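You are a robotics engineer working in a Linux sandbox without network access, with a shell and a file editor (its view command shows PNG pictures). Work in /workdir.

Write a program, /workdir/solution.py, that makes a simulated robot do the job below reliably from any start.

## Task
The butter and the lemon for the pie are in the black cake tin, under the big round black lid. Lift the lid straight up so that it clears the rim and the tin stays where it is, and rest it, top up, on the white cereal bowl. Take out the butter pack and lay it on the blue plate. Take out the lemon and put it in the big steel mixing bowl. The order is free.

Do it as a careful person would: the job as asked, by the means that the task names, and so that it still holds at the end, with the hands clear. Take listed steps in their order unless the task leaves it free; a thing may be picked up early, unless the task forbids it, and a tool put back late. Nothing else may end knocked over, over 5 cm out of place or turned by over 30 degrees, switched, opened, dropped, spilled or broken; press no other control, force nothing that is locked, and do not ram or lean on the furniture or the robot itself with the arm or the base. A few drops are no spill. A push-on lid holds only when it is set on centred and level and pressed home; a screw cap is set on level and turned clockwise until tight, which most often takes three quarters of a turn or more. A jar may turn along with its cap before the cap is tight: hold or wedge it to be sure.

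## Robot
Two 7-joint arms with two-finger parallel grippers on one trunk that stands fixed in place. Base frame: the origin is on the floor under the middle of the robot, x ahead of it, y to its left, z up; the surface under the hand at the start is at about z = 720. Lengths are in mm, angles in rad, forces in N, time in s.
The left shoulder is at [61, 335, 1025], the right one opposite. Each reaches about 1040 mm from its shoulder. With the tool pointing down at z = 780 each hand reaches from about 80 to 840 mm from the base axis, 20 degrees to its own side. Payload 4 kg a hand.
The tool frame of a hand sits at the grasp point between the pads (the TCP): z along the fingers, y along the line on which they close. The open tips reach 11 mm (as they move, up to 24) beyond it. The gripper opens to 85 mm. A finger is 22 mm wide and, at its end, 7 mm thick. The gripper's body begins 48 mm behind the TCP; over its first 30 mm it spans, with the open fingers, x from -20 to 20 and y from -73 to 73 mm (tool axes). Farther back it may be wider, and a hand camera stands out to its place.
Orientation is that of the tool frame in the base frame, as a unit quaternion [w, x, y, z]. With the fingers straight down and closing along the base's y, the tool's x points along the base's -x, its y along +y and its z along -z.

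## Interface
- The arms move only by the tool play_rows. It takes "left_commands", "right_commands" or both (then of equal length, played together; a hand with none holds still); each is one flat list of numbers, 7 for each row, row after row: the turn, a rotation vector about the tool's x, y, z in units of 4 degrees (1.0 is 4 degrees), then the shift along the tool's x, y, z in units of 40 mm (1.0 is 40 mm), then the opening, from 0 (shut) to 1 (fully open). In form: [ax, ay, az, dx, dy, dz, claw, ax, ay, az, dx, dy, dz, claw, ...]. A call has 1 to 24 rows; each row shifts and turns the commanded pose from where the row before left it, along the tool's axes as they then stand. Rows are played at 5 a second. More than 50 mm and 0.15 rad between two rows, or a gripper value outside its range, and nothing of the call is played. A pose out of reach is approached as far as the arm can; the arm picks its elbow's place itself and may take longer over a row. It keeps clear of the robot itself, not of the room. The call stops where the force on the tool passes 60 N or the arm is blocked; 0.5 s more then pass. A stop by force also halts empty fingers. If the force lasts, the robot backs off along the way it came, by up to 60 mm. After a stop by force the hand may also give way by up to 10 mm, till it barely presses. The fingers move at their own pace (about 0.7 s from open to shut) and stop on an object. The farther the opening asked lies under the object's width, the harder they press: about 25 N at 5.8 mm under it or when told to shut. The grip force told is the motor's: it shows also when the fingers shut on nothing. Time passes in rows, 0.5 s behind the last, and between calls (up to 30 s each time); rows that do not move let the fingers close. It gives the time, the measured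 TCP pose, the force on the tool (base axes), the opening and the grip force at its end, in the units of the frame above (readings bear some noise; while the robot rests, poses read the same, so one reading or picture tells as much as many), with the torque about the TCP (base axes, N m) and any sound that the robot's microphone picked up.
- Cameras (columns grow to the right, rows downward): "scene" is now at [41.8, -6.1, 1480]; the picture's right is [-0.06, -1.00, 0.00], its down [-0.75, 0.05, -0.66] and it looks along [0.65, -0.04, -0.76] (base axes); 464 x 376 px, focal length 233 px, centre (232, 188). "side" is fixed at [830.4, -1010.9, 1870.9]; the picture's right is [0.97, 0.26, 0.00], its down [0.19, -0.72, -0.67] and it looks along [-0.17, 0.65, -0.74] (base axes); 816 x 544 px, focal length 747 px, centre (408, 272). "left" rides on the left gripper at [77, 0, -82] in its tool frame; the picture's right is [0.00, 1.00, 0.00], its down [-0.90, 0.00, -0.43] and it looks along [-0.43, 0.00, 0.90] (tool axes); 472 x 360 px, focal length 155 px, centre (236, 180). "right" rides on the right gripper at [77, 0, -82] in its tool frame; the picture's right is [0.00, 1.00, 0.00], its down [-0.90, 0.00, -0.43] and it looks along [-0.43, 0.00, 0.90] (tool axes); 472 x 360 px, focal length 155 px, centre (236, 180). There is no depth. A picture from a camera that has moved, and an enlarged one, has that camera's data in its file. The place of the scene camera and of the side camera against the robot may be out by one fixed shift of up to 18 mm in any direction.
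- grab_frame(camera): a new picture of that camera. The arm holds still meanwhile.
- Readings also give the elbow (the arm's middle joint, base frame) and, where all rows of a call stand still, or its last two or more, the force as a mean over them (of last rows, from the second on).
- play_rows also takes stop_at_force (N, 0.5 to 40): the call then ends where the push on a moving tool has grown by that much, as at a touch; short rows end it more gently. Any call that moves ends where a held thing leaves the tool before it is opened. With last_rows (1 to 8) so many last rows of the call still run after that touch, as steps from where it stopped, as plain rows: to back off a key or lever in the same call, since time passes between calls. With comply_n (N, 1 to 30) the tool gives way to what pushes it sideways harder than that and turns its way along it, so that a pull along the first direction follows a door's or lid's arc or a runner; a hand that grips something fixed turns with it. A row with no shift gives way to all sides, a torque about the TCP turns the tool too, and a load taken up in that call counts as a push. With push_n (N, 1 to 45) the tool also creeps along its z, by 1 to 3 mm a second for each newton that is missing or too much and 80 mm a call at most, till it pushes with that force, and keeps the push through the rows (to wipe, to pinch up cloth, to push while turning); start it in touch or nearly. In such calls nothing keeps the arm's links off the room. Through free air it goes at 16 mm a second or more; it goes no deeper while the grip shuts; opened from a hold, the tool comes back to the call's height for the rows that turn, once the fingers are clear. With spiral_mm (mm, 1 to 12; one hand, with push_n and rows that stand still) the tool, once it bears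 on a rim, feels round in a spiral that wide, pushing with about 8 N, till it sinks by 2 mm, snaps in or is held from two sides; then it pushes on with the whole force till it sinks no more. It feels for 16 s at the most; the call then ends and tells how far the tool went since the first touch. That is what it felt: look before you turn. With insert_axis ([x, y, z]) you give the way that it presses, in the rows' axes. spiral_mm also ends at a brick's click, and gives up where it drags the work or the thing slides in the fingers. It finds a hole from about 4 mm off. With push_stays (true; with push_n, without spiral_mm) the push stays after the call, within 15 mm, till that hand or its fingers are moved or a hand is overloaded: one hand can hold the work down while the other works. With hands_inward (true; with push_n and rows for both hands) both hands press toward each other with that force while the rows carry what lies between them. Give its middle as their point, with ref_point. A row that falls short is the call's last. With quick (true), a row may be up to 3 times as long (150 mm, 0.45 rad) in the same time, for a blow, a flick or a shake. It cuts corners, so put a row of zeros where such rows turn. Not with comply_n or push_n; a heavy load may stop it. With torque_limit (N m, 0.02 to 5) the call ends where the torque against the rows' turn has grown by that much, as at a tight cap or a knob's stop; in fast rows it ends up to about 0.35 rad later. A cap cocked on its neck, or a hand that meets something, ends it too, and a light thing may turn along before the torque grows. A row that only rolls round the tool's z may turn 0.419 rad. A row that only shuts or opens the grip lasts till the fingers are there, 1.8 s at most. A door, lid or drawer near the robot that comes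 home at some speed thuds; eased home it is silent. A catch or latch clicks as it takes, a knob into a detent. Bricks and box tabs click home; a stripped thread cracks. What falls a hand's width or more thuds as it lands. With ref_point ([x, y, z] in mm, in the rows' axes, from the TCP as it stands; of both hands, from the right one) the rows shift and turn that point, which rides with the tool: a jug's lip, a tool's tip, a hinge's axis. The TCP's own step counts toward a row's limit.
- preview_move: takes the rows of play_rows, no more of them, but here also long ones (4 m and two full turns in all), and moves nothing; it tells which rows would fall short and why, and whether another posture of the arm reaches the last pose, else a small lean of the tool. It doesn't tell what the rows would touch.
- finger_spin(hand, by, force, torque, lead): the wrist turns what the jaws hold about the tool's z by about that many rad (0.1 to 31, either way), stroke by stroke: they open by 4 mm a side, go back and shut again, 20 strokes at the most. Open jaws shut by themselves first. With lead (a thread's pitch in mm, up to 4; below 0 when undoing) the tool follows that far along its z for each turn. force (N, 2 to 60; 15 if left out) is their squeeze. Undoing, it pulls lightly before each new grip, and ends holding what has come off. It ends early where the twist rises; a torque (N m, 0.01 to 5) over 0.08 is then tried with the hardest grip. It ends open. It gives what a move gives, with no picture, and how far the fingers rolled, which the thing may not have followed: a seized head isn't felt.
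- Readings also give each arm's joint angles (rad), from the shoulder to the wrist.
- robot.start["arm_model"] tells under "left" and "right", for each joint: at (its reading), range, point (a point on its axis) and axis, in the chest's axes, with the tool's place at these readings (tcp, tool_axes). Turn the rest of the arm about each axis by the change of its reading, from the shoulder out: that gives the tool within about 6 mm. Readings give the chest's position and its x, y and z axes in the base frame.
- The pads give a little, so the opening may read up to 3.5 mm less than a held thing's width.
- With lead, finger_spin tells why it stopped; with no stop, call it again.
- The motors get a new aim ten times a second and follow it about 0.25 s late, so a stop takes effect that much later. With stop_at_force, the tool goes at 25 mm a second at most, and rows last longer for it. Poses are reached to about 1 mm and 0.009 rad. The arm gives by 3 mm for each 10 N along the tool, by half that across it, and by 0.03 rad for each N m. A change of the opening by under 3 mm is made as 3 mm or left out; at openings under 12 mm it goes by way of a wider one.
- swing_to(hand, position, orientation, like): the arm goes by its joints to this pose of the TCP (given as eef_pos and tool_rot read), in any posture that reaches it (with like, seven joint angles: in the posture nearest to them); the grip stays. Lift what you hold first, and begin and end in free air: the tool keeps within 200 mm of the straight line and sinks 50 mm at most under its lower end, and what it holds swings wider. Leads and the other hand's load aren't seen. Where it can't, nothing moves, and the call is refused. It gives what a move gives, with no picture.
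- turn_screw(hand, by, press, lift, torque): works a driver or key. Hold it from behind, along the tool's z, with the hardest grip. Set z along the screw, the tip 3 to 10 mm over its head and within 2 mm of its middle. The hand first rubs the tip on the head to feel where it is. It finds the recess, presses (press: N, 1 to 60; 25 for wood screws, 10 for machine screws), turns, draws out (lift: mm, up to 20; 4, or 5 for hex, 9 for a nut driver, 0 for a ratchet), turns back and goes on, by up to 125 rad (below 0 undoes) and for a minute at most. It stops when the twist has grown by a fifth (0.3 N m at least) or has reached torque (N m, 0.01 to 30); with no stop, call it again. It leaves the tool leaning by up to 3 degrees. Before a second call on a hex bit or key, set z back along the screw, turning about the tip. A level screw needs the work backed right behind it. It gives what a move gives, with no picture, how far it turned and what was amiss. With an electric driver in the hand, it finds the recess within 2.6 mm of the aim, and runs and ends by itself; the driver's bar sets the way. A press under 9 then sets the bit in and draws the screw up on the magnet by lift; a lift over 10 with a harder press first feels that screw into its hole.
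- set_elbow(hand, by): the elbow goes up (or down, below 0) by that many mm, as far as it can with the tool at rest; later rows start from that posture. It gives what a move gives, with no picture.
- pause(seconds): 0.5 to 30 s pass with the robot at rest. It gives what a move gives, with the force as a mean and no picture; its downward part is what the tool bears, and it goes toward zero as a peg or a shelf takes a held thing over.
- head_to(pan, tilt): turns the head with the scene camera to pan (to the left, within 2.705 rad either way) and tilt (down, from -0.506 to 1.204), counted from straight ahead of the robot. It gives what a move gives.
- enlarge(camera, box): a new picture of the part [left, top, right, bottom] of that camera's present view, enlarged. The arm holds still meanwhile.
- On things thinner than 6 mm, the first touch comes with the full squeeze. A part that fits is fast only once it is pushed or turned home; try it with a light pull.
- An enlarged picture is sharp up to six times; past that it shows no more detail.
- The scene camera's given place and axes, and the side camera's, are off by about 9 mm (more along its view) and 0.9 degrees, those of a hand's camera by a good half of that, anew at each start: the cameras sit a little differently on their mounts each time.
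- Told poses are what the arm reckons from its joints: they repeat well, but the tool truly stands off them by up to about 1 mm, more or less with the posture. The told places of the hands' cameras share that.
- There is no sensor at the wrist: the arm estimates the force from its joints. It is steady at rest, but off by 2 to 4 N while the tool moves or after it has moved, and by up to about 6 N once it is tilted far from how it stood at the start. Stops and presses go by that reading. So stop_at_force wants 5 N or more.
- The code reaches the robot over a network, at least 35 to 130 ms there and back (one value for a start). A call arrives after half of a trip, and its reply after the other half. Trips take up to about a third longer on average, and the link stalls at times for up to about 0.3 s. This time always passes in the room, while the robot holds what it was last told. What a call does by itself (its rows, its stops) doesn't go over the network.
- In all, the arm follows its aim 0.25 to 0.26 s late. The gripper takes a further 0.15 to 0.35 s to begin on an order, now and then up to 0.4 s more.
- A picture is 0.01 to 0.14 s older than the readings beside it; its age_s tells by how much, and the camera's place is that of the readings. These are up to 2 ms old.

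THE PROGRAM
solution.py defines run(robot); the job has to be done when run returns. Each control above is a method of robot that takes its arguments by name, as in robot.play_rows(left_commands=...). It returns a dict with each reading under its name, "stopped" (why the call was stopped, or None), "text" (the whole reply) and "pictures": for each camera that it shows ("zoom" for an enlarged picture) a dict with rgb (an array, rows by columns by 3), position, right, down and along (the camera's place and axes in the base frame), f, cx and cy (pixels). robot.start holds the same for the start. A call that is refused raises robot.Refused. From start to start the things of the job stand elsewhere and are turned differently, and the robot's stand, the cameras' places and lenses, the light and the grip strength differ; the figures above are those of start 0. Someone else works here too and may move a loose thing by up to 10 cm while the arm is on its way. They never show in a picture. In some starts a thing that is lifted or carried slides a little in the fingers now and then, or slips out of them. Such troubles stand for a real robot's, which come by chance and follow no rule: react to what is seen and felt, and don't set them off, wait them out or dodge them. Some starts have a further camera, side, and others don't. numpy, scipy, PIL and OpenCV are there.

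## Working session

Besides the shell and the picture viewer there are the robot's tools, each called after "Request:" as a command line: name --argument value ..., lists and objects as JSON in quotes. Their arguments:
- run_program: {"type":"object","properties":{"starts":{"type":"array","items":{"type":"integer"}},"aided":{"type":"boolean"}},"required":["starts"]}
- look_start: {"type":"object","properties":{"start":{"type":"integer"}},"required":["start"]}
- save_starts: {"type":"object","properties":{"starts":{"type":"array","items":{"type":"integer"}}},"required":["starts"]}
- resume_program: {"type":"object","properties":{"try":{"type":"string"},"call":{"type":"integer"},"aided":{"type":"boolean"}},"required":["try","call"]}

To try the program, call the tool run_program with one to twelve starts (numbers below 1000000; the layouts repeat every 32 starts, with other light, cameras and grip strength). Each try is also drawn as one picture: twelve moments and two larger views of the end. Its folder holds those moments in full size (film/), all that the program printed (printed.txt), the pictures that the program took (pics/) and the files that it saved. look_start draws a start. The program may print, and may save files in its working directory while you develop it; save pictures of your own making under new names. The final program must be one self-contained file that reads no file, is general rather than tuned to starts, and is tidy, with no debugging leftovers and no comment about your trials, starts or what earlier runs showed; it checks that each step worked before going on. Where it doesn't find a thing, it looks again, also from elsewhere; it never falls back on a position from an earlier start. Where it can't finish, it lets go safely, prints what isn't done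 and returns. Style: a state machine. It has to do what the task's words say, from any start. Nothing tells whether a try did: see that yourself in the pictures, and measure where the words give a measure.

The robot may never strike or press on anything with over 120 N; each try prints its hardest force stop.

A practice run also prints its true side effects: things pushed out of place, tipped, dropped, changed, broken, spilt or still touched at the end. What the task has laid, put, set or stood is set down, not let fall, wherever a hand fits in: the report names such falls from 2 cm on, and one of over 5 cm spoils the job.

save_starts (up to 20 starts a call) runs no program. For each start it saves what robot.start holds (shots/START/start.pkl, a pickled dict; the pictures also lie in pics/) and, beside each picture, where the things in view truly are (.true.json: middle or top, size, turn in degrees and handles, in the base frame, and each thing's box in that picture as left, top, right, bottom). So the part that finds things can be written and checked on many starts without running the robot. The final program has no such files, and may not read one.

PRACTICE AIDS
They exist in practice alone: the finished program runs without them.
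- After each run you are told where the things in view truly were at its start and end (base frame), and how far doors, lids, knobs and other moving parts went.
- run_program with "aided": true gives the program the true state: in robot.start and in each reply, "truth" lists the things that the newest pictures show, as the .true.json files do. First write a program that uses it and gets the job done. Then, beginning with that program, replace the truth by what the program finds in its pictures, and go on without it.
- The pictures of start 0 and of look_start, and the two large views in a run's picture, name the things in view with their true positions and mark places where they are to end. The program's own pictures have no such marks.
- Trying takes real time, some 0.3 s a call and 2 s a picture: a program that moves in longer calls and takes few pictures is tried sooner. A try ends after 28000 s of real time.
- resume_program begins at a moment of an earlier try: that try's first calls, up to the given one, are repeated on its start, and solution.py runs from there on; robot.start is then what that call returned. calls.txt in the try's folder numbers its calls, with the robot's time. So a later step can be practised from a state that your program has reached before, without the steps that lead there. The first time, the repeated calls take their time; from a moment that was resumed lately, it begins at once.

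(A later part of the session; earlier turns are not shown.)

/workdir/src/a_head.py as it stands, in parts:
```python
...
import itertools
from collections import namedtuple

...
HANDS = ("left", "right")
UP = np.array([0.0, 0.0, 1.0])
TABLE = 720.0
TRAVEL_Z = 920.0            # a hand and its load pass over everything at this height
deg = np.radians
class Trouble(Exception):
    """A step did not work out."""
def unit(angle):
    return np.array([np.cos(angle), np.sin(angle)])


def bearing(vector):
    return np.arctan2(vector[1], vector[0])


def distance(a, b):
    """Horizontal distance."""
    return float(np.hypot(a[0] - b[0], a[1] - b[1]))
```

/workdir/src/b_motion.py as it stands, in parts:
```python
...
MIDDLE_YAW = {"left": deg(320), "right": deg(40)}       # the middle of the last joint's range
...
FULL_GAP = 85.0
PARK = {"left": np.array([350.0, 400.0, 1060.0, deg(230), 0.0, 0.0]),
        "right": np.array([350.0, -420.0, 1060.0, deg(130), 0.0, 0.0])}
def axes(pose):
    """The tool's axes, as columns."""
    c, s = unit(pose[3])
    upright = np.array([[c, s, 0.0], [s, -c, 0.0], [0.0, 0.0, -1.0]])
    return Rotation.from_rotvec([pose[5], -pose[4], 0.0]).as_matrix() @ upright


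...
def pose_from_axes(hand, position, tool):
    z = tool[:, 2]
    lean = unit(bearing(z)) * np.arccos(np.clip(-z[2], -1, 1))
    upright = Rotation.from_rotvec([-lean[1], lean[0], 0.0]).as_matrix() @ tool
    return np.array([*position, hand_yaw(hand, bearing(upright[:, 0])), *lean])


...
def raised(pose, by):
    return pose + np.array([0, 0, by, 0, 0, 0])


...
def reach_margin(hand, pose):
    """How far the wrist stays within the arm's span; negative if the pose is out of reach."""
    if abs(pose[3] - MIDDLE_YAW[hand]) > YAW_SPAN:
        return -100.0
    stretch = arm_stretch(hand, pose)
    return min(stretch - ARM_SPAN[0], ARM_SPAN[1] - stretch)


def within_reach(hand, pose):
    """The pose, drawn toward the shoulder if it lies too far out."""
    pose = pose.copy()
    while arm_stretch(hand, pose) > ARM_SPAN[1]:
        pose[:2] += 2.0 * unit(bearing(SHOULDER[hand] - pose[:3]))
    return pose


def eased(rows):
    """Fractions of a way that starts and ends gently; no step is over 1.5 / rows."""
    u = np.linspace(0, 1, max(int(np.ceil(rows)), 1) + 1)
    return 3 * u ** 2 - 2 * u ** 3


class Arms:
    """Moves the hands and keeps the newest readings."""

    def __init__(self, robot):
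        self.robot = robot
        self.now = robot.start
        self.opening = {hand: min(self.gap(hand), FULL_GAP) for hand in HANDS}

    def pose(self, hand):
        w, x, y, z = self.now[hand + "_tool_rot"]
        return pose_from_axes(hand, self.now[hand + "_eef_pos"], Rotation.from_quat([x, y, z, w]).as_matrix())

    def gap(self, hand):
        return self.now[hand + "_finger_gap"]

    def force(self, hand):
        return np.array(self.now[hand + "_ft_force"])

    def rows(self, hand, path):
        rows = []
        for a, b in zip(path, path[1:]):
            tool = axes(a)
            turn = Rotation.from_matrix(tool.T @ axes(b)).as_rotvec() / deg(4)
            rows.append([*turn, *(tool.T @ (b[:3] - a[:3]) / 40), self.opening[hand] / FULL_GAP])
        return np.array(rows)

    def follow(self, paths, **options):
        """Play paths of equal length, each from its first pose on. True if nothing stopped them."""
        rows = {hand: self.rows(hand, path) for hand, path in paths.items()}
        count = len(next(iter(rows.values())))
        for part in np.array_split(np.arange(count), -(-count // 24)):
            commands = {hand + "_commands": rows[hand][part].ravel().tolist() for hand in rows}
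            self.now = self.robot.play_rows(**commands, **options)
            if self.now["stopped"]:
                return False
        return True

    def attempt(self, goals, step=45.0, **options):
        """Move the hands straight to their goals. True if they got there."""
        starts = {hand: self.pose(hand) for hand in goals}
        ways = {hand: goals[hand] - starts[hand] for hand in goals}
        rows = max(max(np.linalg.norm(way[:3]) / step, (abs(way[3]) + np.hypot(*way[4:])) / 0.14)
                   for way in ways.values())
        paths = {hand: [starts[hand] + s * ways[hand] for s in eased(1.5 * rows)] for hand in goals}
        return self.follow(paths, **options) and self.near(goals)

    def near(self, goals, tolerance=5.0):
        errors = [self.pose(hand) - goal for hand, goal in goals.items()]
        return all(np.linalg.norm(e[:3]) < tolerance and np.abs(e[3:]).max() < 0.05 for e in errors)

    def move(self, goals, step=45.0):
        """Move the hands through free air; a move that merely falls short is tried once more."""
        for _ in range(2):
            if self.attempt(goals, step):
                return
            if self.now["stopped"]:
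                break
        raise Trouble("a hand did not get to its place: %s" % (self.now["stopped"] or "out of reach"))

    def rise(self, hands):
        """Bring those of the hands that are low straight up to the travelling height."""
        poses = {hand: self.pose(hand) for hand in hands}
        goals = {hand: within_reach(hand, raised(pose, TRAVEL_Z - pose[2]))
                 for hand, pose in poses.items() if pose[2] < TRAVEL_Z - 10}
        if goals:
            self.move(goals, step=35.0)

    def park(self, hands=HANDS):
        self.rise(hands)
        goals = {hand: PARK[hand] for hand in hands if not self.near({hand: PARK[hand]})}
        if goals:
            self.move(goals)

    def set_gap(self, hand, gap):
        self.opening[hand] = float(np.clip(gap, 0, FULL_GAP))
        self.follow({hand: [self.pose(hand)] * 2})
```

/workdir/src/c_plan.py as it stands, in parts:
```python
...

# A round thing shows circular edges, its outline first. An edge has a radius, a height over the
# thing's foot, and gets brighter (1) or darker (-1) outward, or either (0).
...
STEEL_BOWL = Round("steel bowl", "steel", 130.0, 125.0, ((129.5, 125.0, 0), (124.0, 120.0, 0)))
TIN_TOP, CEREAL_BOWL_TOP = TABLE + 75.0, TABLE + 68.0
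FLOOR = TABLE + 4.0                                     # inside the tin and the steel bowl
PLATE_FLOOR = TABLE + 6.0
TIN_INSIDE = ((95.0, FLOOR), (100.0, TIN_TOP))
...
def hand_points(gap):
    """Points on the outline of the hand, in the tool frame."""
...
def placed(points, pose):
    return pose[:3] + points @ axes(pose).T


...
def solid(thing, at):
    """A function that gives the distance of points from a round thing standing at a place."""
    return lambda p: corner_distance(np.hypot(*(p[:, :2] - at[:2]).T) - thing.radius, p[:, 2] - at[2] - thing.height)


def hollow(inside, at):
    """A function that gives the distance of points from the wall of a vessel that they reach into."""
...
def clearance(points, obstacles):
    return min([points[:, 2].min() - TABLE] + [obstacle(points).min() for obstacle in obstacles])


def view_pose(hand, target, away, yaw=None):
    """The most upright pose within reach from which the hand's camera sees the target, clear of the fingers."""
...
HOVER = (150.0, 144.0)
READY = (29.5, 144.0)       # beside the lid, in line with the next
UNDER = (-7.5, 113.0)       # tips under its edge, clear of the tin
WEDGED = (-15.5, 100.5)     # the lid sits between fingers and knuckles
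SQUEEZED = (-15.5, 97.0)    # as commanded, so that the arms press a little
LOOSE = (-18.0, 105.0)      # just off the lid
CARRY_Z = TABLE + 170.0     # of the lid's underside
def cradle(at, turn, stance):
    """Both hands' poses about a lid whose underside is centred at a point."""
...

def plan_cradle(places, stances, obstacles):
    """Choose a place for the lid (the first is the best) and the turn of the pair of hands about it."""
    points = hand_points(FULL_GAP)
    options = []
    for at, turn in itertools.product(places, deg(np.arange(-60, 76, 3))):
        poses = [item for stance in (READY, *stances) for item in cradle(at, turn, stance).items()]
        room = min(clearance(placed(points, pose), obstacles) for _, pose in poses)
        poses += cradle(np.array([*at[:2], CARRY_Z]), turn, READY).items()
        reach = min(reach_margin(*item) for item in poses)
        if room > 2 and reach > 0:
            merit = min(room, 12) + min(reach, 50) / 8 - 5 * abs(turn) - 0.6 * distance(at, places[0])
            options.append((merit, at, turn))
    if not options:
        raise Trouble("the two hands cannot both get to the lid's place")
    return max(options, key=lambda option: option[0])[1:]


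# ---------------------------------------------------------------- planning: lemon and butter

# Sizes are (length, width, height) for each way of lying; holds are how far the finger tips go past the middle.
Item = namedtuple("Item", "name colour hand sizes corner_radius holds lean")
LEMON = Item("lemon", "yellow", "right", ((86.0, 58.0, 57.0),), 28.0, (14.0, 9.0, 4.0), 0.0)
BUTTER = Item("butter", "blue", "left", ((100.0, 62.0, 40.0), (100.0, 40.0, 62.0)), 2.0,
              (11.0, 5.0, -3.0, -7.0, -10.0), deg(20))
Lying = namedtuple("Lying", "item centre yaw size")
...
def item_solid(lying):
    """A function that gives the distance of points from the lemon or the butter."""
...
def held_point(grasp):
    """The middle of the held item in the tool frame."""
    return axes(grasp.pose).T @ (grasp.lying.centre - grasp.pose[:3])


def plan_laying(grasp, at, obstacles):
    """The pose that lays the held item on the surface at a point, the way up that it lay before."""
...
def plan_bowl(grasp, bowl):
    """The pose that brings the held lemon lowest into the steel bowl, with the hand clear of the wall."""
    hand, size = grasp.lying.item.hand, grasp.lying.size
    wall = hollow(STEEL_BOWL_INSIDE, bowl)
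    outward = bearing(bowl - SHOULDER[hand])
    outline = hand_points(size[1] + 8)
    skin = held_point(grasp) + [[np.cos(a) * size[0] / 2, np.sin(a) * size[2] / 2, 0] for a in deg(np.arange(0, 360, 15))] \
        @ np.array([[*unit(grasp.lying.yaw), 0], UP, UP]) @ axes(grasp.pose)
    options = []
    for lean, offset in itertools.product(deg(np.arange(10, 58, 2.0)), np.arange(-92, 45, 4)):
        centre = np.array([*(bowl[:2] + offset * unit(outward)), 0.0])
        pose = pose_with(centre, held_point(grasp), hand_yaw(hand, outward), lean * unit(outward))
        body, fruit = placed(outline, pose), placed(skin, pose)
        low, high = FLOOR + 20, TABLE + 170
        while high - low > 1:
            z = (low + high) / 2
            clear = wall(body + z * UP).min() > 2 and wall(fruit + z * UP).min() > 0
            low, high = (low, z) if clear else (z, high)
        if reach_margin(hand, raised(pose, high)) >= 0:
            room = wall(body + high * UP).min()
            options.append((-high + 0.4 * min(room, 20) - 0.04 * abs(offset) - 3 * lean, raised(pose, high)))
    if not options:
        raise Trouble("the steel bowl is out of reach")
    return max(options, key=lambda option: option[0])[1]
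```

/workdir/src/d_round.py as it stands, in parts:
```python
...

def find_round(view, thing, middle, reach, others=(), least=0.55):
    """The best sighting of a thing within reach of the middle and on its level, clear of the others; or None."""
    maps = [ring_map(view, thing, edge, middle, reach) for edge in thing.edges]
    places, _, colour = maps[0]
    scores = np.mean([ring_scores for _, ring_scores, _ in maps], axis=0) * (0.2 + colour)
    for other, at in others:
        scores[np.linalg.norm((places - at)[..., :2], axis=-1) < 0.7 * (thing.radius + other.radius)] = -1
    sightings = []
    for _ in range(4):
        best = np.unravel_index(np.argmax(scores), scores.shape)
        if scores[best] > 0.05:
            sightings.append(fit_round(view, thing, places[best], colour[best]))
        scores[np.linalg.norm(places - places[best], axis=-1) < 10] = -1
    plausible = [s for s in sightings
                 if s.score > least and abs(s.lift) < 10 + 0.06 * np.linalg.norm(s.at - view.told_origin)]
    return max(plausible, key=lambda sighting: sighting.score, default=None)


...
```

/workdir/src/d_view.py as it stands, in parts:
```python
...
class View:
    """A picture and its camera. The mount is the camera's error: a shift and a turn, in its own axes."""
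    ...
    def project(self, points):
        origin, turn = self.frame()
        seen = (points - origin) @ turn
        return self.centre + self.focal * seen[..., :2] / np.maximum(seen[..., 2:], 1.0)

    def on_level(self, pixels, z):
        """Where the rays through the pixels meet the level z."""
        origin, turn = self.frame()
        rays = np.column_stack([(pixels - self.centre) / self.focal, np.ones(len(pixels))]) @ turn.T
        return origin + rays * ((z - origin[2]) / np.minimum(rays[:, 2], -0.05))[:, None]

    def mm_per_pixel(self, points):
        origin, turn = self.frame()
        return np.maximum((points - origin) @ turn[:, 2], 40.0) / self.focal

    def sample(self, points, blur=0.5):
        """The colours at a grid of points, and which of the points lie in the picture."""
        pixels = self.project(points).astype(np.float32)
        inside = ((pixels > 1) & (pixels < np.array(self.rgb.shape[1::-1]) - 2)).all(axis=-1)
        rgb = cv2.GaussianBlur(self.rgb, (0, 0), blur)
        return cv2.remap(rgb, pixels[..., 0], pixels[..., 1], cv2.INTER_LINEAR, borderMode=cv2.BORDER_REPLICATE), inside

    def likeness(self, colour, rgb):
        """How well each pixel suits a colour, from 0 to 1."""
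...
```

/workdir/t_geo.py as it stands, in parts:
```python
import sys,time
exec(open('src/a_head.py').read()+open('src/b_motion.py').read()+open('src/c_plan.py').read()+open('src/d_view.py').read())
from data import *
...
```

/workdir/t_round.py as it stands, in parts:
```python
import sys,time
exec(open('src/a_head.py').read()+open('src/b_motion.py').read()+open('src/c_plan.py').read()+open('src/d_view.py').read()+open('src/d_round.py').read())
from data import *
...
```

```bash
cd /workdir && python3 - <<'EOF'
s=open('src/c_plan.py').read()
a=s.index('# A round thing shows'); b=s.index('TIN_TOP, CEREAL_BOWL_TOP')
s=s[:a]+'''# A round thing shows circular edges. An edge has a radius, a height over the thing's foot, and gets
# brighter (1) or darker (-1) outward, or either (0). A sighting counts from the least score on.
Round = namedtuple("Round", "name colour radius height least_score edges")
LID = Round("lid", "black", 121.0, 32.0, 0.4, ((120.3, 28.4, 1), (104.5, 31.7, 1), (100.0, 23.5, -1)))
TIN = Round("cake tin", "black", 105.0, 75.0, 0.5, ((105.0, 74.5, 1),))
CEREAL_BOWL = Round("cereal bowl", "white", 75.0, 68.0, 0.56, ((75.0, 68.0, 0),))
PLATE = Round("plate", "blue", 100.0, 20.0, 0.4, ((99.3, 20.0, 0),))
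STEEL_BOWL = Round("steel bowl", "steel", 130.0, 125.0, 0.42, ((129.5, 125.0, 0), (124.0, 120.0, 0)))
'''+s[b:]
a=s.index('def plan_cradle'); b=s.index('# ---------------------------------------------------------------- planning: lemon')
s=s[:a]+'''def cradle_options(places, stances, obstacles):
    """Places for the lid (the first given is preferred) and turns of the hands about it, the best first."""
    points = hand_points(FULL_GAP)
    options = []
    for at, turn in itertools.product(places, deg(np.arange(-60, 76, 3))):
        poses = [item for stance in (READY, *stances) for item in cradle(at, turn, stance).items()]
        room = min(clearance(placed(points, pose), obstacles) for _, pose in poses)
        poses += cradle(at_height(at, CARRY_Z), turn, READY).items()
        reach = min(reach_margin(*item) for item in poses)
        if room > 2 and reach > 0:
            merit = min(room, 12) + min(reach, 30) / 8 - 8 * abs(turn) - 0.6 * distance(at, places[0])
            options.append((merit, at, turn))
    if not options:
        raise Trouble("the two hands cannot both get to the lid's place")
    return [option[1:] for option in sorted(options, key=lambda option: -option[0])]


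def cradle_path(starts, goals, step, bulge=0.0):
    """Paths from one cradle to another that keep the hands opposite; they may bulge away from the robot."""
    def state(poses):
        left, right = poses["left"], poses["right"]
        return np.array([*(left[:3] + right[:3]) / 2, left[3] - deg(270), distance(left, right) / 2])

    def poses(s):
        return cradle(s[:3], s[3], (0.0, s[4]))

    first, way = state(starts), state(goals) - state(starts)
    rows = max((np.linalg.norm(way[:3]) + abs(way[4]) + 150 * abs(way[3]) + 1.5 * bulge) / step, abs(way[3]) / 0.1)
    offset = {hand: starts[hand] - poses(first)[hand] for hand in HANDS}
    return {hand: [poses(first + s * way + [bulge * np.sin(np.pi * s), 0, 0, 0, 0])[hand] + (1 - s) * offset[hand]
                   for s in eased(1.5 * rows)] for hand in HANDS}


'''+s[b:]
s=s.replace('''WEDGED = (-15.5, 100.5)''','''RAISING = ((18.0, 113.0), (40.0, 97.0))     # up past the rim, then closing in
WEDGED = (-15.5, 100.5)''')
s=s.replace('''Item = namedtuple("Item", "name colour hand sizes corner_radius holds lean")
LEMON = Item("lemon", "yellow", "right", ((86.0, 58.0, 57.0),), 28.0, (14.0, 9.0, 4.0), 0.0)
BUTTER = Item("butter", "blue", "left", ((100.0, 62.0, 40.0), (100.0, 40.0, 62.0)), 2.0,''','''Item = namedtuple("Item", "name colour goal hand sizes corner_radius holds lean")
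LEMON = Item("lemon", "yellow", STEEL_BOWL, "right", ((86.0, 58.0, 57.0),), 28.0, (14.0, 9.0, 4.0), 0.0)
BUTTER = Item("butter", "blue", PLATE, "left", ((100.0, 62.0, 40.0), (100.0, 40.0, 62.0)), 2.0,''')
a=s.index('    skin = held_point(grasp)'); b=s.index('    options = []',a)
s=s[:a]+'''    peel = held_point(grasp) + Rotation.from_rotvec(grasp.lying.yaw * UP).apply(
        np.insert(unit(deg(np.arange(0, 360, 15))).T, 1, 0, axis=1) * size / 2) @ axes(grasp.pose)
'''+s[b:]
s=s.replace('placed(skin, pose)','placed(peel, pose)')
open('src/c_plan.py','w').write(s)

s=open('src/d_round.py').read()
s=s.replace('others=(), least=0.55)','others=())').replace('s.score > least and','s.score > thing.least_score and')
open('src/d_round.py','w').write(s)

s=open('src/a_head.py').read()
s=s.rstrip()+'''


def at_height(point, z):
    """The point or pose, moved straight up or down to a height."""
    return np.array([*point[:2], z, *point[3:]])


'''
s=s.replace('from collections import namedtuple','from collections import Counter, namedtuple')
open('src/a_head.py','w').write(s)

s=open('src/b_motion.py').read()
a=s.index('class Arms:')
s=s[:a]+'''class Arms:
    """Moves the hands and keeps the newest readings."""

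    def __init__(self, robot):
        self.robot = robot
        self.now = robot.start
        self.opening = {hand: min(self.gap(hand), FULL_GAP) for hand in HANDS}
        self.aim = {hand: self.pose(hand) for hand in HANDS}        # as last commanded

    def pose(self, hand):
        w, x, y, z = self.now[hand + "_tool_rot"]
        return pose_from_axes(hand, self.now[hand + "_eef_pos"], Rotation.from_quat([x, y, z, w]).as_matrix())

    def gap(self, hand):
        return self.now[hand + "_finger_gap"]

    def squeeze(self, hand):
        return self.now[hand + "_finger_force"]

    def near(self, goals, tolerance=5.0):
        errors = [self.pose(hand) - goal for hand, goal in goals.items()]
        return all(np.linalg.norm(e[:3]) < tolerance and np.abs(e[3:]).max() < tolerance / 100 for e in errors)

    def pause(self, seconds):
        self.now = self.robot.pause(seconds=seconds)

    def commands(self, paths):
        commands = {hand + "_commands": [] for hand in paths}
        for hand, path in paths.items():
            for a, b in zip(path, path[1:]):
                turn = Rotation.from_matrix(axes(a).T @ axes(b)).as_rotvec() / deg(4)
                shift = axes(a).T @ (b[:3] - a[:3]) / 40
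                commands[hand + "_commands"] += [*turn.tolist(), *shift.tolist(), self.opening[hand] / FULL_GAP]
        return commands

    def feasible(self, paths):
        """Whether the arms can follow the paths."""
        if any(reach_margin(hand, pose) < 0 for hand, path in paths.items() for pose in path[1:]):
            return False
        sparse = {hand: [path[round(k)] for k in np.linspace(0, len(path) - 1, min(len(path), 25))]
                  for hand, path in paths.items()}
        return "fall short" not in self.robot.preview_move(**self.commands(sparse))["text"]

    def follow(self, paths, **options):
        """Play paths of equal length, each from its first pose on. True if they were played to their ends."""
        count = len(next(iter(paths.values()))) - 1
        for rows in np.array_split(np.arange(count), -(-count // 24)):
            part = {hand: path[rows[0]:rows[-1] + 2] for hand, path in paths.items()}
            self.now = self.robot.play_rows(**self.commands(part), **options)
            self.aim.update({hand: path[-1] for hand, path in part.items()})
            if self.now["stopped"] or not self.near({hand: self.aim[hand] for hand in paths}, 9.0):
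                self.aim.update({hand: self.pose(hand) for hand in paths})
                return False
        return True

    def attempt(self, goals, step=45.0, **options):
        """Move the hands straight to their goals, by at most a step for each row. True if they got there."""
        starts = {hand: self.pose(hand) for hand in goals}
        ways = {hand: goals[hand] - starts[hand] for hand in goals}
        rows = max(max(np.linalg.norm(way[:3]) / step, (abs(way[3]) + np.hypot(*way[4:])) / 0.14)
                   for way in ways.values())
        paths = {hand: [starts[hand] + s * ways[hand] for s in eased(1.5 * rows)] for hand in goals}
        return self.follow(paths, **options) and self.near(goals)

    def move(self, goals, step=45.0):
        """Move the hands through free air. A high hand that falls short gets there in another posture."""
        if self.attempt(goals, step):
            return
        for hand, goal in goals.items():
            if not self.now["stopped"] and not self.attempt({hand: goal}, step) and not self.now["stopped"]:
                if min(goal[2], self.pose(hand)[2]) > TRAVEL_Z - 10:
                    self.swing(hand, goal)
        if self.now["stopped"] or not self.near(goals):
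            raise Trouble("a hand did not get to its place: %s" % (self.now["stopped"] or "out of reach"))

    def swing(self, hand, goal):
        x, y, z, w = Rotation.from_matrix(axes(goal)).as_quat().tolist()
        self.now = self.robot.swing_to(hand=hand, position=goal[:3].tolist(), orientation=[w, x, y, z],
                                       like=list(self.robot.start[hand + "_joint angles"]))
        self.aim[hand] = self.pose(hand)

    def feel(self, goals, step=20.0):
        """Move the hands where they might touch something, and stop if they do."""
        self.attempt(goals, step, stop_at_force=12)
        if not self.near(goals, 6.0):
            raise Trouble("a hand met something on its way: %s" % (self.now["stopped"] or "out of reach"))

    def rise(self, hands):
        """Bring those of the hands that are low straight up to the travelling height."""
        goals = {hand: within_reach(hand, at_height(self.pose(hand), TRAVEL_Z))
                 for hand in hands if self.pose(hand)[2] < TRAVEL_Z - 10}
        if goals:
            self.move(goals, step=35.0)

    def park(self, hands=HANDS):
        """Take empty hands out of the way, open and with their wrists bent the usual way."""
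        self.rise(hands)
        self.opening.update(dict.fromkeys(hands, FULL_GAP))
        goals = {hand: PARK[hand] for hand in hands if not self.near({hand: PARK[hand]})}
        if goals:
            self.move(goals)
        for hand in hands:
            if self.now[hand + "_joint angles"][5] * self.robot.start[hand + "_joint angles"][5] < 0:
                self.swing(hand, PARK[hand])

    def set_gap(self, hand, gap):
        self.opening[hand] = float(np.clip(gap, 0, FULL_GAP))
        self.follow({hand: [self.pose(hand)] * 2})


'''
open('src/b_motion.py','w').write(s)
EOF
cat > src/d_item.py <<'EOF'

# ---------------------------------------------------------------- finding the lemon and the butter

COMPASS = unit(deg(np.arange(0, 360, 10)))


def skin(item, size):
    """Points on the item's surface, about its middle."""
    if item is BUTTER:
        return np.array(list(itertools.product((-0.49, 0.49), repeat=3))) * size
    around, along = (a.ravel() for a in np.meshgrid(deg(np.arange(0, 360, 15)), deg(np.arange(-90, 91, 10))))
    return np.column_stack([0.47 * np.sin(along), *(0.5 * np.cos(along) * unit(around))]) * size


def fit_item(view, item, size, hull, floor):
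    """Fit the item, lying on a level, to a blob's outline. Gives the misfit in mm and how it lies."""
    z, points = floor + size[2] / 2, skin(item, size)
    extent = (hull @ COMPASS).max(axis=0) + 0.5
    flat = view.on_level(hull, z)[:, :2]

    def errors(v):
        outline = view.project(np.array([v[0], v[1], z]) + Rotation.from_rotvec(v[2] * UP).apply(points))
        return (outline @ COMPASS).max(axis=0) - extent

    guesses = [np.array([*(flat.min(axis=0) + flat.max(axis=0)) / 2, yaw]) for yaw in deg(np.arange(0, 180, 15))]
    guess = min(guesses, key=lambda v: np.abs(errors(v)).sum())
    x, y, yaw = least_squares(errors, guess, loss="soft_l1", f_scale=0.7, x_scale=[1, 1, 0.03]).x
    centre = np.array([x, y, z])
    return np.abs(errors([x, y, yaw])).mean() * view.mm_per_pixel(centre), Lying(item, centre, yaw, size)


def find_item(view, item, floor, allowed):
    """How the item lies on a level, if a blob of its colour among the allowed pixels has its shape; or None."""
    mask = allowed & (view.likeness(item.colour, cv2.GaussianBlur(view.rgb, (0, 0), 0.8)) > 0.5)
    mask = ndimage.binary_opening(mask, np.ones((2, 2)))
    # The butter's print cuts its colour into patches, which are joined here.
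    join = 15.0 * view.focal / (view.told_origin[2] - floor) if item is BUTTER else 1.0
    blobs, count = ndimage.label(ndimage.distance_transform_edt(~mask) <= join)
    fits = []
    for blob in range(1, count + 1):
        pixels = np.argwhere(mask & (blobs == blob))[:, ::-1].astype(np.float32)
        if len(pixels) > 30:
            hull = cv2.convexHull(pixels)[:, 0]
            if 2000 < cv2.contourArea(view.on_level(hull, floor + 25)[:, :2].astype(np.float32)) < 20000:
                fits += [fit_item(view, item, size, hull, floor) for size in item.sizes]
    misfit, lying = min(fits, key=lambda fit: fit[0], default=(np.inf, None))
    return lying if misfit < 6.0 else None


def disc_mask(view, centre, radius):
    """The pixels that look through a level disc."""
    rows, columns = np.indices(view.rgb.shape[:2])
    points = view.on_level(np.column_stack([columns.ravel(), rows.ravel()]), centre[2])
    return (np.hypot(*(points - centre)[:, :2].T) < radius).reshape(rows.shape)


def shows_in_goal(view, item, at):
    """Whether the lemon's yellow shows in the steel bowl, or the butter's print on the plate, standing at that place."""
    steps = np.arange(-120.0, 121.0, 2.0)
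    offsets = np.stack(np.broadcast_arrays(steps[:, None], steps[None, :], item.goal.height), axis=-1)
    rgb, inside = view.sample(at + offsets)
    inside &= np.linalg.norm(offsets[..., :2], axis=-1) < item.goal.radius - 12
    if item is LEMON:
        marks = view.likeness("yellow", rgb) > 0.5
    else:
        marks = rgb[..., 0] > max(1.6 * np.median(rgb[..., 0][inside]), 0.3 * view.white) if inside.any() else inside
    return 4.0 * (marks & inside).sum() > 600.0

EOF
cat > src/e_eyes.py <<'EOF'

class Eyes:
    """Takes pictures, with the cameras' mounts as far as they are known."""

    TABLE_MIDDLE = np.array([620.0, 30.0, TABLE])
    HEAD_POSES = ((0.0, 0.95), (-0.4, 0.85), (0.35, 0.85))
    LOOKOUTS = (("right", 450, -250), ("left", 500, 100), ("right", 780, -180), ("left", 700, 180))

    def __init__(self, robot, arms):
        self.robot, self.arms = robot, arms
        self.mounts = {camera: np.zeros(6) for camera in ("scene", *HANDS)}
        self.head_pose = self.whole = None

    def grab(self, camera):
        return View(camera, self.robot.grab_frame(camera=camera)["pictures"][camera], self.mounts[camera])

    def from_hands(self, *hands):
        self.arms.pause(0.5)
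        return [self.grab(hand) for hand in hands]

    def from_head(self, middle=TABLE_MIDDLE, reach=520.0, head_pose=HEAD_POSES[0]):
        """An enlarged picture of what lies within reach of the middle."""
        if head_pose != self.head_pose:
            self.robot.head_to(pan=head_pose[0], tilt=head_pose[1])
            self.arms.pause(0.5)
            self.head_pose, self.whole = head_pose, self.grab("scene")
        size, target = np.array(self.whole.rgb.shape[1::-1]), middle + 50 * UP
        half = size / 2 * min(2 * reach / self.whole.mm_per_pixel(target) / size[1], 1)
        centre = np.clip(self.whole.project(target), half, size - half)
        box = np.round([*(centre - half), *(centre + half)]).astype(int).tolist()
        return View("scene", self.robot.enlarge(camera="scene", box=box)["pictures"]["zoom"], self.mounts["scene"])

    def over_table(self):
        """Pictures of the table from more and more places. The hands are empty and parked."""
        yield self.from_head()
        for head_pose in self.HEAD_POSES[1:]:
            yield self.from_head(reach=800.0, head_pose=head_pose)
        for hand, x, y in self.LOOKOUTS:
            self.arms.move({hand: view_pose(hand, np.array([x, y, TABLE]), 400)})
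            view, = self.from_hands(hand)
            self.arms.park([hand])
            yield view


EOF
cat > src/f_job.py <<'EOF'
# ---------------------------------------------------------------- the job

STEPS = {LID: "the lid is not on the cereal bowl", LEMON: "the lemon is not in the steel bowl",
         BUTTER: "the butter is not on the plate"}
MOST_TRIES = 5
MOST_TROUBLES = 15
NEARBY = 130.0              # how far from its last place a thing is sought first


class Job:
    """The state machine: each state is a method that returns the next one, or None at the end."""

    def __init__(self, robot):
        self.arms = Arms(robot)
        self.eyes = Eyes(robot, self.arms)
        self.place = {}         # of each round thing's foot
        self.lying = {}         # how the lemon and the butter lie
        self.done = set()
        self.tries = Counter()
        self.calibrated = False
        self.item = None        # the one in work
        self.grasp = None       # while it is held
        self.lid_source = None  # while the lid is held: its place and the hands' turn when it was taken

    def where(self, thing):
        if thing not in self.place:
            raise Trouble("the %s was not found" % thing.name)
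        return self.place[thing]

    def others(self, at):
        """The round things that do not stand at a place, with their own places."""
        return [(thing, place) for thing, place in self.place.items() if distance(place, at) > 0.8 * thing.radius]

    def obstacles(self, at):
        return [solid(*other) for other in self.others(at)]

    def sight(self, view, thing):
        """Look for a round thing near its last place."""
        at = self.where(thing)
        return find_round(view, thing, at, NEARBY, [other for other in self.others(at) if other[0] is not LID])

    def sight_from_head(self, thing):
        return self.sight(self.eyes.from_head(self.where(thing), thing.radius + NEARBY), thing)

    # ------------------------------------------------------------ looking and choosing

    def survey(self):
        """Find the round things and see which steps hold."""
        self.arms.park()
        self.place = {}
        for view in self.eyes.over_table():
            for thing, z in ((LID, TIN_TOP), (LID, TABLE), (PLATE, TABLE), (STEEL_BOWL, TABLE), (CEREAL_BOWL, TABLE), (TIN, TABLE)):
                if thing not in self.place:
                    sighting = find_round(view, thing, at_height(Eyes.TABLE_MIDDLE, z), 500.0, self.place.items())
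                    if sighting:
                        self.place[thing] = sighting.at
            if {LID, PLATE, STEEL_BOWL} < set(self.place):
                break
        if LID not in self.place or TIN not in self.place or CEREAL_BOWL in self.place:
            self.done.discard(LID)
        for item in (LEMON, BUTTER):
            self.done.discard(item)
            if self.tries[item] and item.goal in self.place:
                at = self.place[item.goal]
                if shows_in_goal(self.eyes.from_head(at, 1.5 * item.goal.radius), item, at):
                    self.done.add(item)
        return self.choose

    def choose(self):
        """Begin the open step that was tried least."""
        if not self.calibrated:
            steps = ["cameras"]
        else:
            steps = [step for step in STEPS if step not in self.done and (step is LID or TIN in self.place)]
        step = min(steps, key=self.tries.__getitem__, default=None)
        if step is None or self.tries[step] == MOST_TRIES:
            return None
        self.tries[step] += 1
        if step == "cameras":
            return self.calibrate
        if step is LID:
            return self.take_lid
        self.item = step
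        return self.seek_item

    def calibrate(self):
        """Look at the lid and the cereal bowl from several sides, to learn how the cameras sit on their mounts."""
        for mount in self.eyes.mounts.values():
            mount[:] = 0
        sightings = []
        for hand, side in (("left", 1), ("right", -1)):
            views = [(LID, -50 * side, 200), (LID, 0, 320), (LID, 50 * side, 200)]
            if hand == "right" and CEREAL_BOWL in self.place:
                views.append((CEREAL_BOWL, 0, 240))
            for thing, turn, away in views:
                target = self.where(thing) + thing.height * UP
                self.arms.move({hand: view_pose(hand, target, away, MIDDLE_YAW[hand] + deg(turn))})
                sightings.append(self.sight(self.eyes.from_hands(hand)[0], thing))
                if not sightings[-1]:
                    raise Trouble("the %s hand does not see the %s" % (hand, thing.name))
                self.place[thing] = sightings[-1].at
            self.arms.park([hand])
        sightings += filter(None, map(self.sight_from_head, {s.thing: None for s in sightings}))
        places, misfit = adjust_mounts(sightings)
        if misfit > 3.0:
            for mount in self.eyes.mounts.values():
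                mount[:] = 0
            raise Trouble("the pictures disagree by %.0f mm" % misfit)
        self.place.update(places)
        for thing in {PLATE, STEEL_BOWL} & set(self.place):
            sighting = self.sight_from_head(thing)
            self.place[thing] = sighting.at if sighting else self.place[thing]
        self.calibrated = True
        return self.choose

    # ------------------------------------------------------------ the lid

    def see_lid(self, at, reach):
        """Where each of the two hand cameras sees the lid's underside; None unless both do."""
        sightings = [find_round(view, LID, at, reach) for view in self.eyes.from_hands(*HANDS)]
        if not all(sightings):
            return None
        return np.array([s.view.on_level(s.view.project(s.at + LID.height * UP)[None], s.at[2] + s.lift + LID.height)[0]
                         for s in sightings]) - LID.height * UP

    def carry(self, at, turn, stance, step, **options):
        """Move both hands together, as a cradle. True if they got there."""
        return self.arms.follow(cradle_path(self.arms.aim, cradle(at, turn, stance), step), **options)

    def holds_lid(self):
        at = (self.arms.pose("left") + self.arms.pose("right"))[:3] / 2 - WEDGED[0] * UP
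        seen = self.see_lid(at, 30.0)
        return seen is not None and np.linalg.norm(seen - at, axis=1).max() < 15

    def take_lid(self):
        """Slide the fingers of both hands under the lid's edge, and lift it straight up."""
        at = self.where(LID)
        if at[2] < TABLE + 40:
            raise Trouble("the lid lies too low to get under it")
        turn = cradle_options([at], [UNDER], self.obstacles(at))[0][1]
        self.arms.move(cradle(at, turn, HOVER))
        for stance in (READY, UNDER):
            seen = self.see_lid(at, NEARBY)
            if seen is None or distance(seen.mean(axis=0), at) > 20:
                raise Trouble("the lid is not where it was")
            at = seen.mean(axis=0)
            self.arms.feel(cradle(at, turn, stance), step=10.0 if stance is UNDER else 20.0)
        self.lid_source = at, turn
        if CEREAL_BOWL in self.place:
            self.place.setdefault(TIN, at_height(at, TABLE))
        else:
            self.place[CEREAL_BOWL] = at_height(at, TABLE)
        del self.place[LID]
        lifted = (all(self.carry(at, turn, stance, 6.0) for stance in RAISING)
                  and self.carry(at_height(at, CARRY_Z), turn, SQUEEZED, 15.0))
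        if not (lifted and self.holds_lid()):
            raise Trouble("the lid did not come up in the hands")
        return self.lay_lid

    def carry_over(self, options):
        """Carry the lid over the first of the places that the arms can get to. Gives that place and turn."""
        for (at, turn), bulge in itertools.product(options[:8], (0.0, 60.0, 120.0)):
            paths = cradle_path(self.arms.aim, cradle(at_height(at, CARRY_Z), turn, SQUEEZED), 30.0, bulge)
            if self.arms.feasible({hand: path + [cradle(at, turn, READY)[hand]] for hand, path in paths.items()}):
                if not self.arms.follow(paths):
                    raise Trouble("the hands were stopped while they carried the lid")
                return at, turn
        raise Trouble("the hands find no way to carry the lid")

    def cereal_bowl_moved(self):
        sighting = self.sight_from_head(CEREAL_BOWL)
        moved = sighting and distance(sighting.at, self.place[CEREAL_BOWL]) > 10
        if moved:
            self.place[CEREAL_BOWL] = sighting.at
        return moved

    def lay_lid(self):
        """Lower the lid onto the cereal bowl, and let go only if it stays there when the hands ease off."""
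        self.cereal_bowl_moved()
        for _ in range(3):
            bowl = self.place[CEREAL_BOWL]
            aside = np.array([*unit(bearing(bowl - self.where(TIN))), 0.0])
            places = [at_height(bowl, CEREAL_BOWL_TOP) + off_centre * aside for off_centre in (0, 4, 8, 12, 16)]
            at, turn = self.carry_over(cradle_options(places, [WEDGED, LOOSE], self.obstacles(bowl)))
            if self.cereal_bowl_moved():
                continue
            if self.carry(at + 12 * UP, turn, SQUEEZED, 20.0, stop_at_force=15):
                self.carry(at - 2 * UP, turn, SQUEEZED, 4.0, stop_at_force=12)
            if self.arms.near(cradle(at, turn, WEDGED), 8.0):
                self.carry(at, turn, LOOSE, 4.0)
                seen = self.see_lid(at, 30.0)
                if seen is not None and np.abs(seen[:, 2] - at[2]).max() < 4.5:
                    self.lid_source = None
                    self.place[LID] = at
                    self.carry(at, turn, READY, 14.0)
                    return self.leave_lid
                self.carry(at, turn, SQUEEZED, 4.0)
            self.carry(at_height(at, CARRY_Z), turn, SQUEEZED, 15.0)
            self.carry_over([self.lid_source])
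            if not self.cereal_bowl_moved():
                break
        raise Trouble("the lid does not come to rest on the cereal bowl")

    def leave_lid(self):
        at = self.place[LID]
        seen = self.see_lid(at, 60.0)
        del self.place[CEREAL_BOWL]
        self.arms.park()
        if seen is None or np.linalg.norm(seen.mean(axis=0) - at) > 25 or np.abs(seen[:, 2] - at[2]).max() > 6:
            raise Trouble("the lid did not stay on the cereal bowl")
        self.done.add(LID)
        return self.choose

    def return_lid(self):
        """Put the lid back where it was taken from."""
        at, turn = self.carry_over([self.lid_source])
        for stance in (*RAISING[::-1], UNDER, READY):
            if not self.carry(at, turn, stance, 8.0, stop_at_force=20):
                self.carry(at, turn, READY, 8.0)
                break

    # ------------------------------------------------------------ the lemon and the butter

    def in_tin(self, point):
        return TIN in self.place and distance(point, self.place[TIN]) < TIN.radius

    def see_items(self, view, items, near):
        """Note how the items lie near a point, in the tin or outside it. True if the item in work is among them."""
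        if self.in_tin(near):
            sighting = self.sight(view, TIN)
            if not sighting:
                return False
            self.place[TIN] = sighting.at
            floor, allowed = FLOOR, disc_mask(view, at_height(sighting.at, TIN_TOP), TIN.radius)
        else:
            on_lid = LID in self.place and distance(near, self.place[LID]) < LID.radius
            floor = self.place[LID][2] + LID.edges[2][1] if on_lid else TABLE
            allowed = disc_mask(view, at_height(near, floor), NEARBY + 50) & self.off_goal(view)
        for item in items:
            self.lying[item] = find_item(view, item, floor, allowed)
        return self.lying[self.item] is not None

    def off_goal(self, view):
        goal = self.item.goal
        return ~disc_mask(view, self.where(goal) + goal.height * UP, goal.radius + 5)

    def look_at_items(self, near):
        hand = self.item.hand
        self.arms.move({hand: view_pose(hand, at_height(near, TABLE + 30), 250, MIDDLE_YAW[hand] + deg(45))})
        return self.see_items(self.eyes.from_hands(hand)[0], (LEMON, BUTTER), near)

    def seek_item(self):
        """Look for the item in the tin, else all over the table."""
        if self.look_at_items(self.where(TIN)):
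            return self.take_item
        self.arms.park()
        for view in self.eyes.over_table():
            allowed = disc_mask(view, Eyes.TABLE_MIDDLE, 560.0) & self.off_goal(view)
            for floor in (TABLE, CEREAL_BOWL_TOP + LID.edges[2][1]):
                lying = find_item(view, self.item, floor, allowed)
                if lying and self.look_at_items(lying.centre):
                    return self.take_item
                self.arms.park()
        raise Trouble("the %s was not found" % self.item.name)

    def plan_grasp(self):
        lying = self.lying[self.item]
        obstacles = [item_solid(other) for other in self.lying.values() if other and other is not lying]
        for thing, at in self.place.items():
            if thing is TIN and self.in_tin(lying.centre):
                obstacles.append(hollow(TIN_INSIDE, at))
            elif thing is LID and distance(at, lying.centre) < LID.radius:
                obstacles.append(solid(LID, at - 8 * UP))
            else:
                obstacles.append(solid(thing, at))
        return plan_grasp(lying, obstacles)

    def holds_item(self):
        hand = self.item.hand
        return self.arms.squeeze(hand) > 2.5 and self.arms.gap(hand) > self.grasp.lying.size[1] - 20

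    def check_hold(self):
        if not self.holds_item():
            raise Trouble("the %s is not in the hand" % self.item.name)

    def close_on(self, lying):
        """Shut the fingers: fully on the lemon, and on the soft butter just so far that they bear on it."""
        hand = self.item.hand
        for gap in [0.0] if self.item is LEMON else lying.size[1] - np.array([3.0, 4.5, 6.0, 7.5]):
            if gap and self.arms.gap(hand) < gap + 5:
                self.arms.set_gap(hand, gap + 8)
            self.arms.set_gap(hand, gap)
            self.arms.pause(1.0)
            if self.arms.squeeze(hand) > 3.5:
                break

    def take_item(self):
        """Hover over the item, look again, and take it by its width."""
        hand = self.item.hand
        for _ in range(4):
            grasp = self.plan_grasp()
            self.arms.opening[hand] = grasp.gap
            self.arms.move({hand: within_reach(hand, at_height(grasp.pose, max(grasp.pose[2] + 100, TIN_TOP + 50)))})
            if not self.see_items(self.eyes.from_hands(hand)[0], [self.item], grasp.lying.centre):
                raise Trouble("the %s is not where it was" % self.item.name)
            if distance(grasp.lying.centre, self.lying[self.item].centre) > 8:
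                self.arms.rise([hand])
                if not self.look_at_items(self.lying[self.item].centre):
                    raise Trouble("the %s is not where it was" % self.item.name)
                continue
            grasp = self.plan_grasp()
            self.arms.opening[hand] = grasp.gap
            self.arms.move({hand: within_reach(hand, at_height(grasp.pose, self.arms.pose(hand)[2]))})
            self.arms.feel({hand: grasp.pose})
            self.grasp = grasp
            self.close_on(grasp.lying)
            self.check_hold()
            centre = grasp.lying.centre
            cramped = not grasp.firm and self.in_tin(centre) and distance(centre, self.place[TIN]) > 12
            return self.shift_item if cramped and sum(map(bool, self.lying.values())) == 1 else self.put_item
        raise Trouble("the %s does not lie still" % self.item.name)

    def set_down(self, pose):
        """Lower the held item till it touches, and let go. False if it was stopped well above its place."""
        hand = self.item.hand
        if self.arms.pose(hand)[2] < pose[2] + 30 or self.arms.attempt({hand: raised(pose, 20)}, 20.0, stop_at_force=8):
            self.arms.attempt({hand: raised(pose, -3)}, 3.0, stop_at_force=6)
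        if not self.arms.near({hand: raised(pose, 8)}, 16.0):
            return False
        self.arms.set_gap(hand, self.arms.gap(hand) + (12 if self.item is LEMON else 22))
        self.grasp = None
        return True

    def shift_item(self):
        """Near the tin's wall only a shallow grip is possible: move the item to the middle, to take it anew."""
        hand, pose, lying = self.item.hand, self.grasp.pose, self.grasp.lying
        shifted = np.array([*(pose[:2] + (self.place[TIN] - lying.centre)[:2]), *pose[2:]])
        self.arms.move({hand: raised(pose, 6)}, step=10.0)
        self.arms.feel({hand: raised(shifted, 6)}, step=15.0)
        if not self.set_down(shifted):
            raise Trouble("the %s cannot be set down in the tin" % self.item.name)
        self.arms.move({hand: raised(shifted, 100)}, step=25.0)
        if not self.see_items(self.eyes.from_hands(hand)[0], [self.item], self.place[TIN]):
            raise Trouble("the %s is not where it was put" % self.item.name)
        if distance(self.lying[self.item].centre, lying.centre) < 5:
            raise Trouble("the %s did not come along" % self.item.name)
        return self.take_item

    def see_goal(self):
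        """Look again at the plate or the steel bowl. Gives how far it is from where it was thought; None if unseen."""
        goal = self.item.goal
        sighting = self.sight(self.eyes.from_hands(self.item.hand)[0], goal) or self.sight_from_head(goal)
        if not sighting:
            return None
        off = distance(sighting.at, self.place[goal])
        if sighting.view.camera != "scene" or off > 12:
            self.place[goal] = sighting.at
            return off
        return 0.0

    def put_item(self):
        """Carry the item over its goal, looking at that on the way down, and set it down there."""
        item, hand = self.item, self.item.hand
        for _ in range(5):
            self.arms.rise([hand])
            self.check_hold()
            self.see_goal()
            at = self.place[item.goal]
            if item is LEMON:
                pose = plan_bowl(self.grasp, at)
            else:
                pose = plan_laying(self.grasp, at_height(at, PLATE_FLOOR), self.obstacles(at))
            self.arms.move({hand: within_reach(hand, at_height(pose, TRAVEL_Z))})
            offs = [self.see_goal()]
            if (offs[0] or 0) < 5:
                self.arms.attempt({hand: raised(pose, 50)}, 25.0, stop_at_force=8)
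                offs.append(self.see_goal())
            offs = [off for off in offs if off is not None]
            self.check_hold()
            if offs and max(offs) < (5 if item is LEMON else 15) and self.set_down(pose):
                return self.leave_item
        raise Trouble("the %s cannot be set down in its place" % item.name)

    def leave_item(self):
        item, hand = self.item, self.item.hand
        self.arms.rise([hand])
        arrived = shows_in_goal(self.eyes.from_hands(hand)[0], item, self.place[item.goal])
        self.arms.park([hand])
        if not arrived:
            raise Trouble("the %s does not show in its place" % item.name)
        self.done.add(item)
        return self.survey if len(self.done) == len(STEPS) else self.choose

    # ------------------------------------------------------------ after a trouble

    def let_go(self):
        """Put back what the hands still hold."""
        self.arms.pause(0.5)
        if self.lid_source and self.holds_lid():
            self.return_lid()
        self.lid_source = None
        if self.grasp and self.holds_item():
            hand, pose = self.item.hand, self.grasp.pose
            if distance(self.arms.pose(hand), pose) > 8:
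                self.arms.rise([hand])
                self.arms.move({hand: within_reach(hand, at_height(pose, TRAVEL_Z))})
            if not self.set_down(pose):
                self.arms.set_gap(hand, self.grasp.gap)
        self.grasp = None
        return self.survey


def run(robot):
    job = Job(robot)
    state, troubles = job.survey, 0
    while state:
        try:
            state = state()
        except (Trouble, robot.Refused) as trouble:
            print("%s: %s" % (state.__name__, trouble))
            troubles += 1
            state = job.let_go if troubles <= MOST_TROUBLES else None
    undone = [text for step, text in STEPS.items() if step not in job.done]
    print("Not done: %s." % "; ".join(undone) if undone else "Done.")
EOF
cat > src/z_dev.py <<'EOF'


# development logging only
import pickle as _pk
_log = open("dev.txt", "w")
def _say(*a):
    print(*a, file=_log); _log.flush()
def _r(v): return np.round(v, 1).tolist()
_fr = find_round
def find_round(view, thing, *a, **k):
    s = _fr(view, thing, *a, **k)
    _say("   find", view.camera, thing.name, s and (_r(s.at), round(float(s.lift), 1), round(float(s.score), 2)))
    return s
_fi = find_item
def find_item(view, item, *a):
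    s = _fi(view, item, *a)
    _say("   item", view.camera, item.name, s and (_r(s.centre), round(float(np.degrees(s.yaw))), s.size))
    return s
_am = adjust_mounts
def adjust_mounts(s):
    p, m = _am(s)
    _say("   misfit %.2f" % m, {t.name: _r(v) for t, v in p.items()})
    _pk.dump({x.view.camera: x.view.mount for x in s}, open("mounts.pkl", "wb"))
    return p, m
_sg = shows_in_goal
def shows_in_goal(view, item, at):
    s = _sg(view, item, at); _say("   shows", view.camera, item.name, s); return s
_fo = Arms.follow
def _follow(self, paths, **o):
    ok = _fo(self, paths, **o)
    if not ok or o or len(list(paths.values())[0]) == 2:
        _say("   follow", ok, o, [(h, _r(self.pose(h)[:3]), _r(self.pose(h)[:3] - p[-1][:3]), _r(self.now[h + "_ft_force"]), self.gap(h), self.squeeze(h)) for h, p in paths.items()], self.now["stopped"])
    return ok
Arms.follow = _follow
def _wrap(cls, n):
    f = getattr(cls, n)
    def g(self, *a):
        arms = getattr(self, "arms", self)
        _say(n, "t=%.0f" % arms.now["time_s"])
        r = f(self, *a)
        if r is not None and not callable(r): _say("   ->", n, r if not isinstance(r, np.ndarray) else _r(r))
        return r
    g.__name__ = n
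    setattr(cls, n, g)
for _n in "survey calibrate take_lid lay_lid leave_lid return_lid carry_over see_lid seek_item take_item shift_item put_item leave_item let_go".split(): _wrap(Job, _n)
for _n in ("swing", "feasible"): _wrap(Arms, _n)
EOF
cat > build.sh <<'EOF'
#!/bin/sh
cd /workdir
cat src/a_head.py src/b_motion.py src/c_plan.py src/d_view.py src/d_round.py src/d_item.py src/e_eyes.py src/f_job.py > solution.py
[ "$1" = dev ] && cat src/z_dev.py >> solution.py
python3 -m py_compile solution.py && wc -l solution.py
EOF
chmod +x build.sh && ./build.sh dev; python3 -m pyflakes solution.py 2>&1 | head
```

```text
1218 solution.py
python3.13: No module named pyflakes
```

Request:
run_program --starts '[48]'

```text
start 48: the program ran to its end; ended at 278 s after 172 calls; force stops 0; side effects: none; picture: runs/031_start48/film.png
truly, at the start (base frame, mm): pail lid middle [500.0, 100.0, 811.0], turned -90.0 degrees; cereal bowl middle [536.0, -270.0, 754.0], turned 164.0 degrees; side plate middle [750.0, 188.0, 730.0], turned -1.0 degrees; steel mixing bowl middle [851.0, -156.0, 782.0], turned -27.0 degrees; cake tin middle [500.0, 100.0, 757.0], turned -90.0 degrees
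truly, at the end (base frame, mm): pail lid middle [532.0, -270.0, 804.0], turned -90.0 degrees; cereal bowl middle [536.0, -270.0, 754.0], turned 164.0 degrees; butter pack middle [755.0, 182.0, 746.0], turned -13.0 degrees; side plate middle [750.0, 188.0, 730.0], turned -1.0 degrees; lemon middle [854.0, -155.0, 752.0]; steel mixing bowl middle [851.0, -156.0, 782.0], turned -27.0 degrees
calibrate: the pictures disagree by 4 mm
Done.
```

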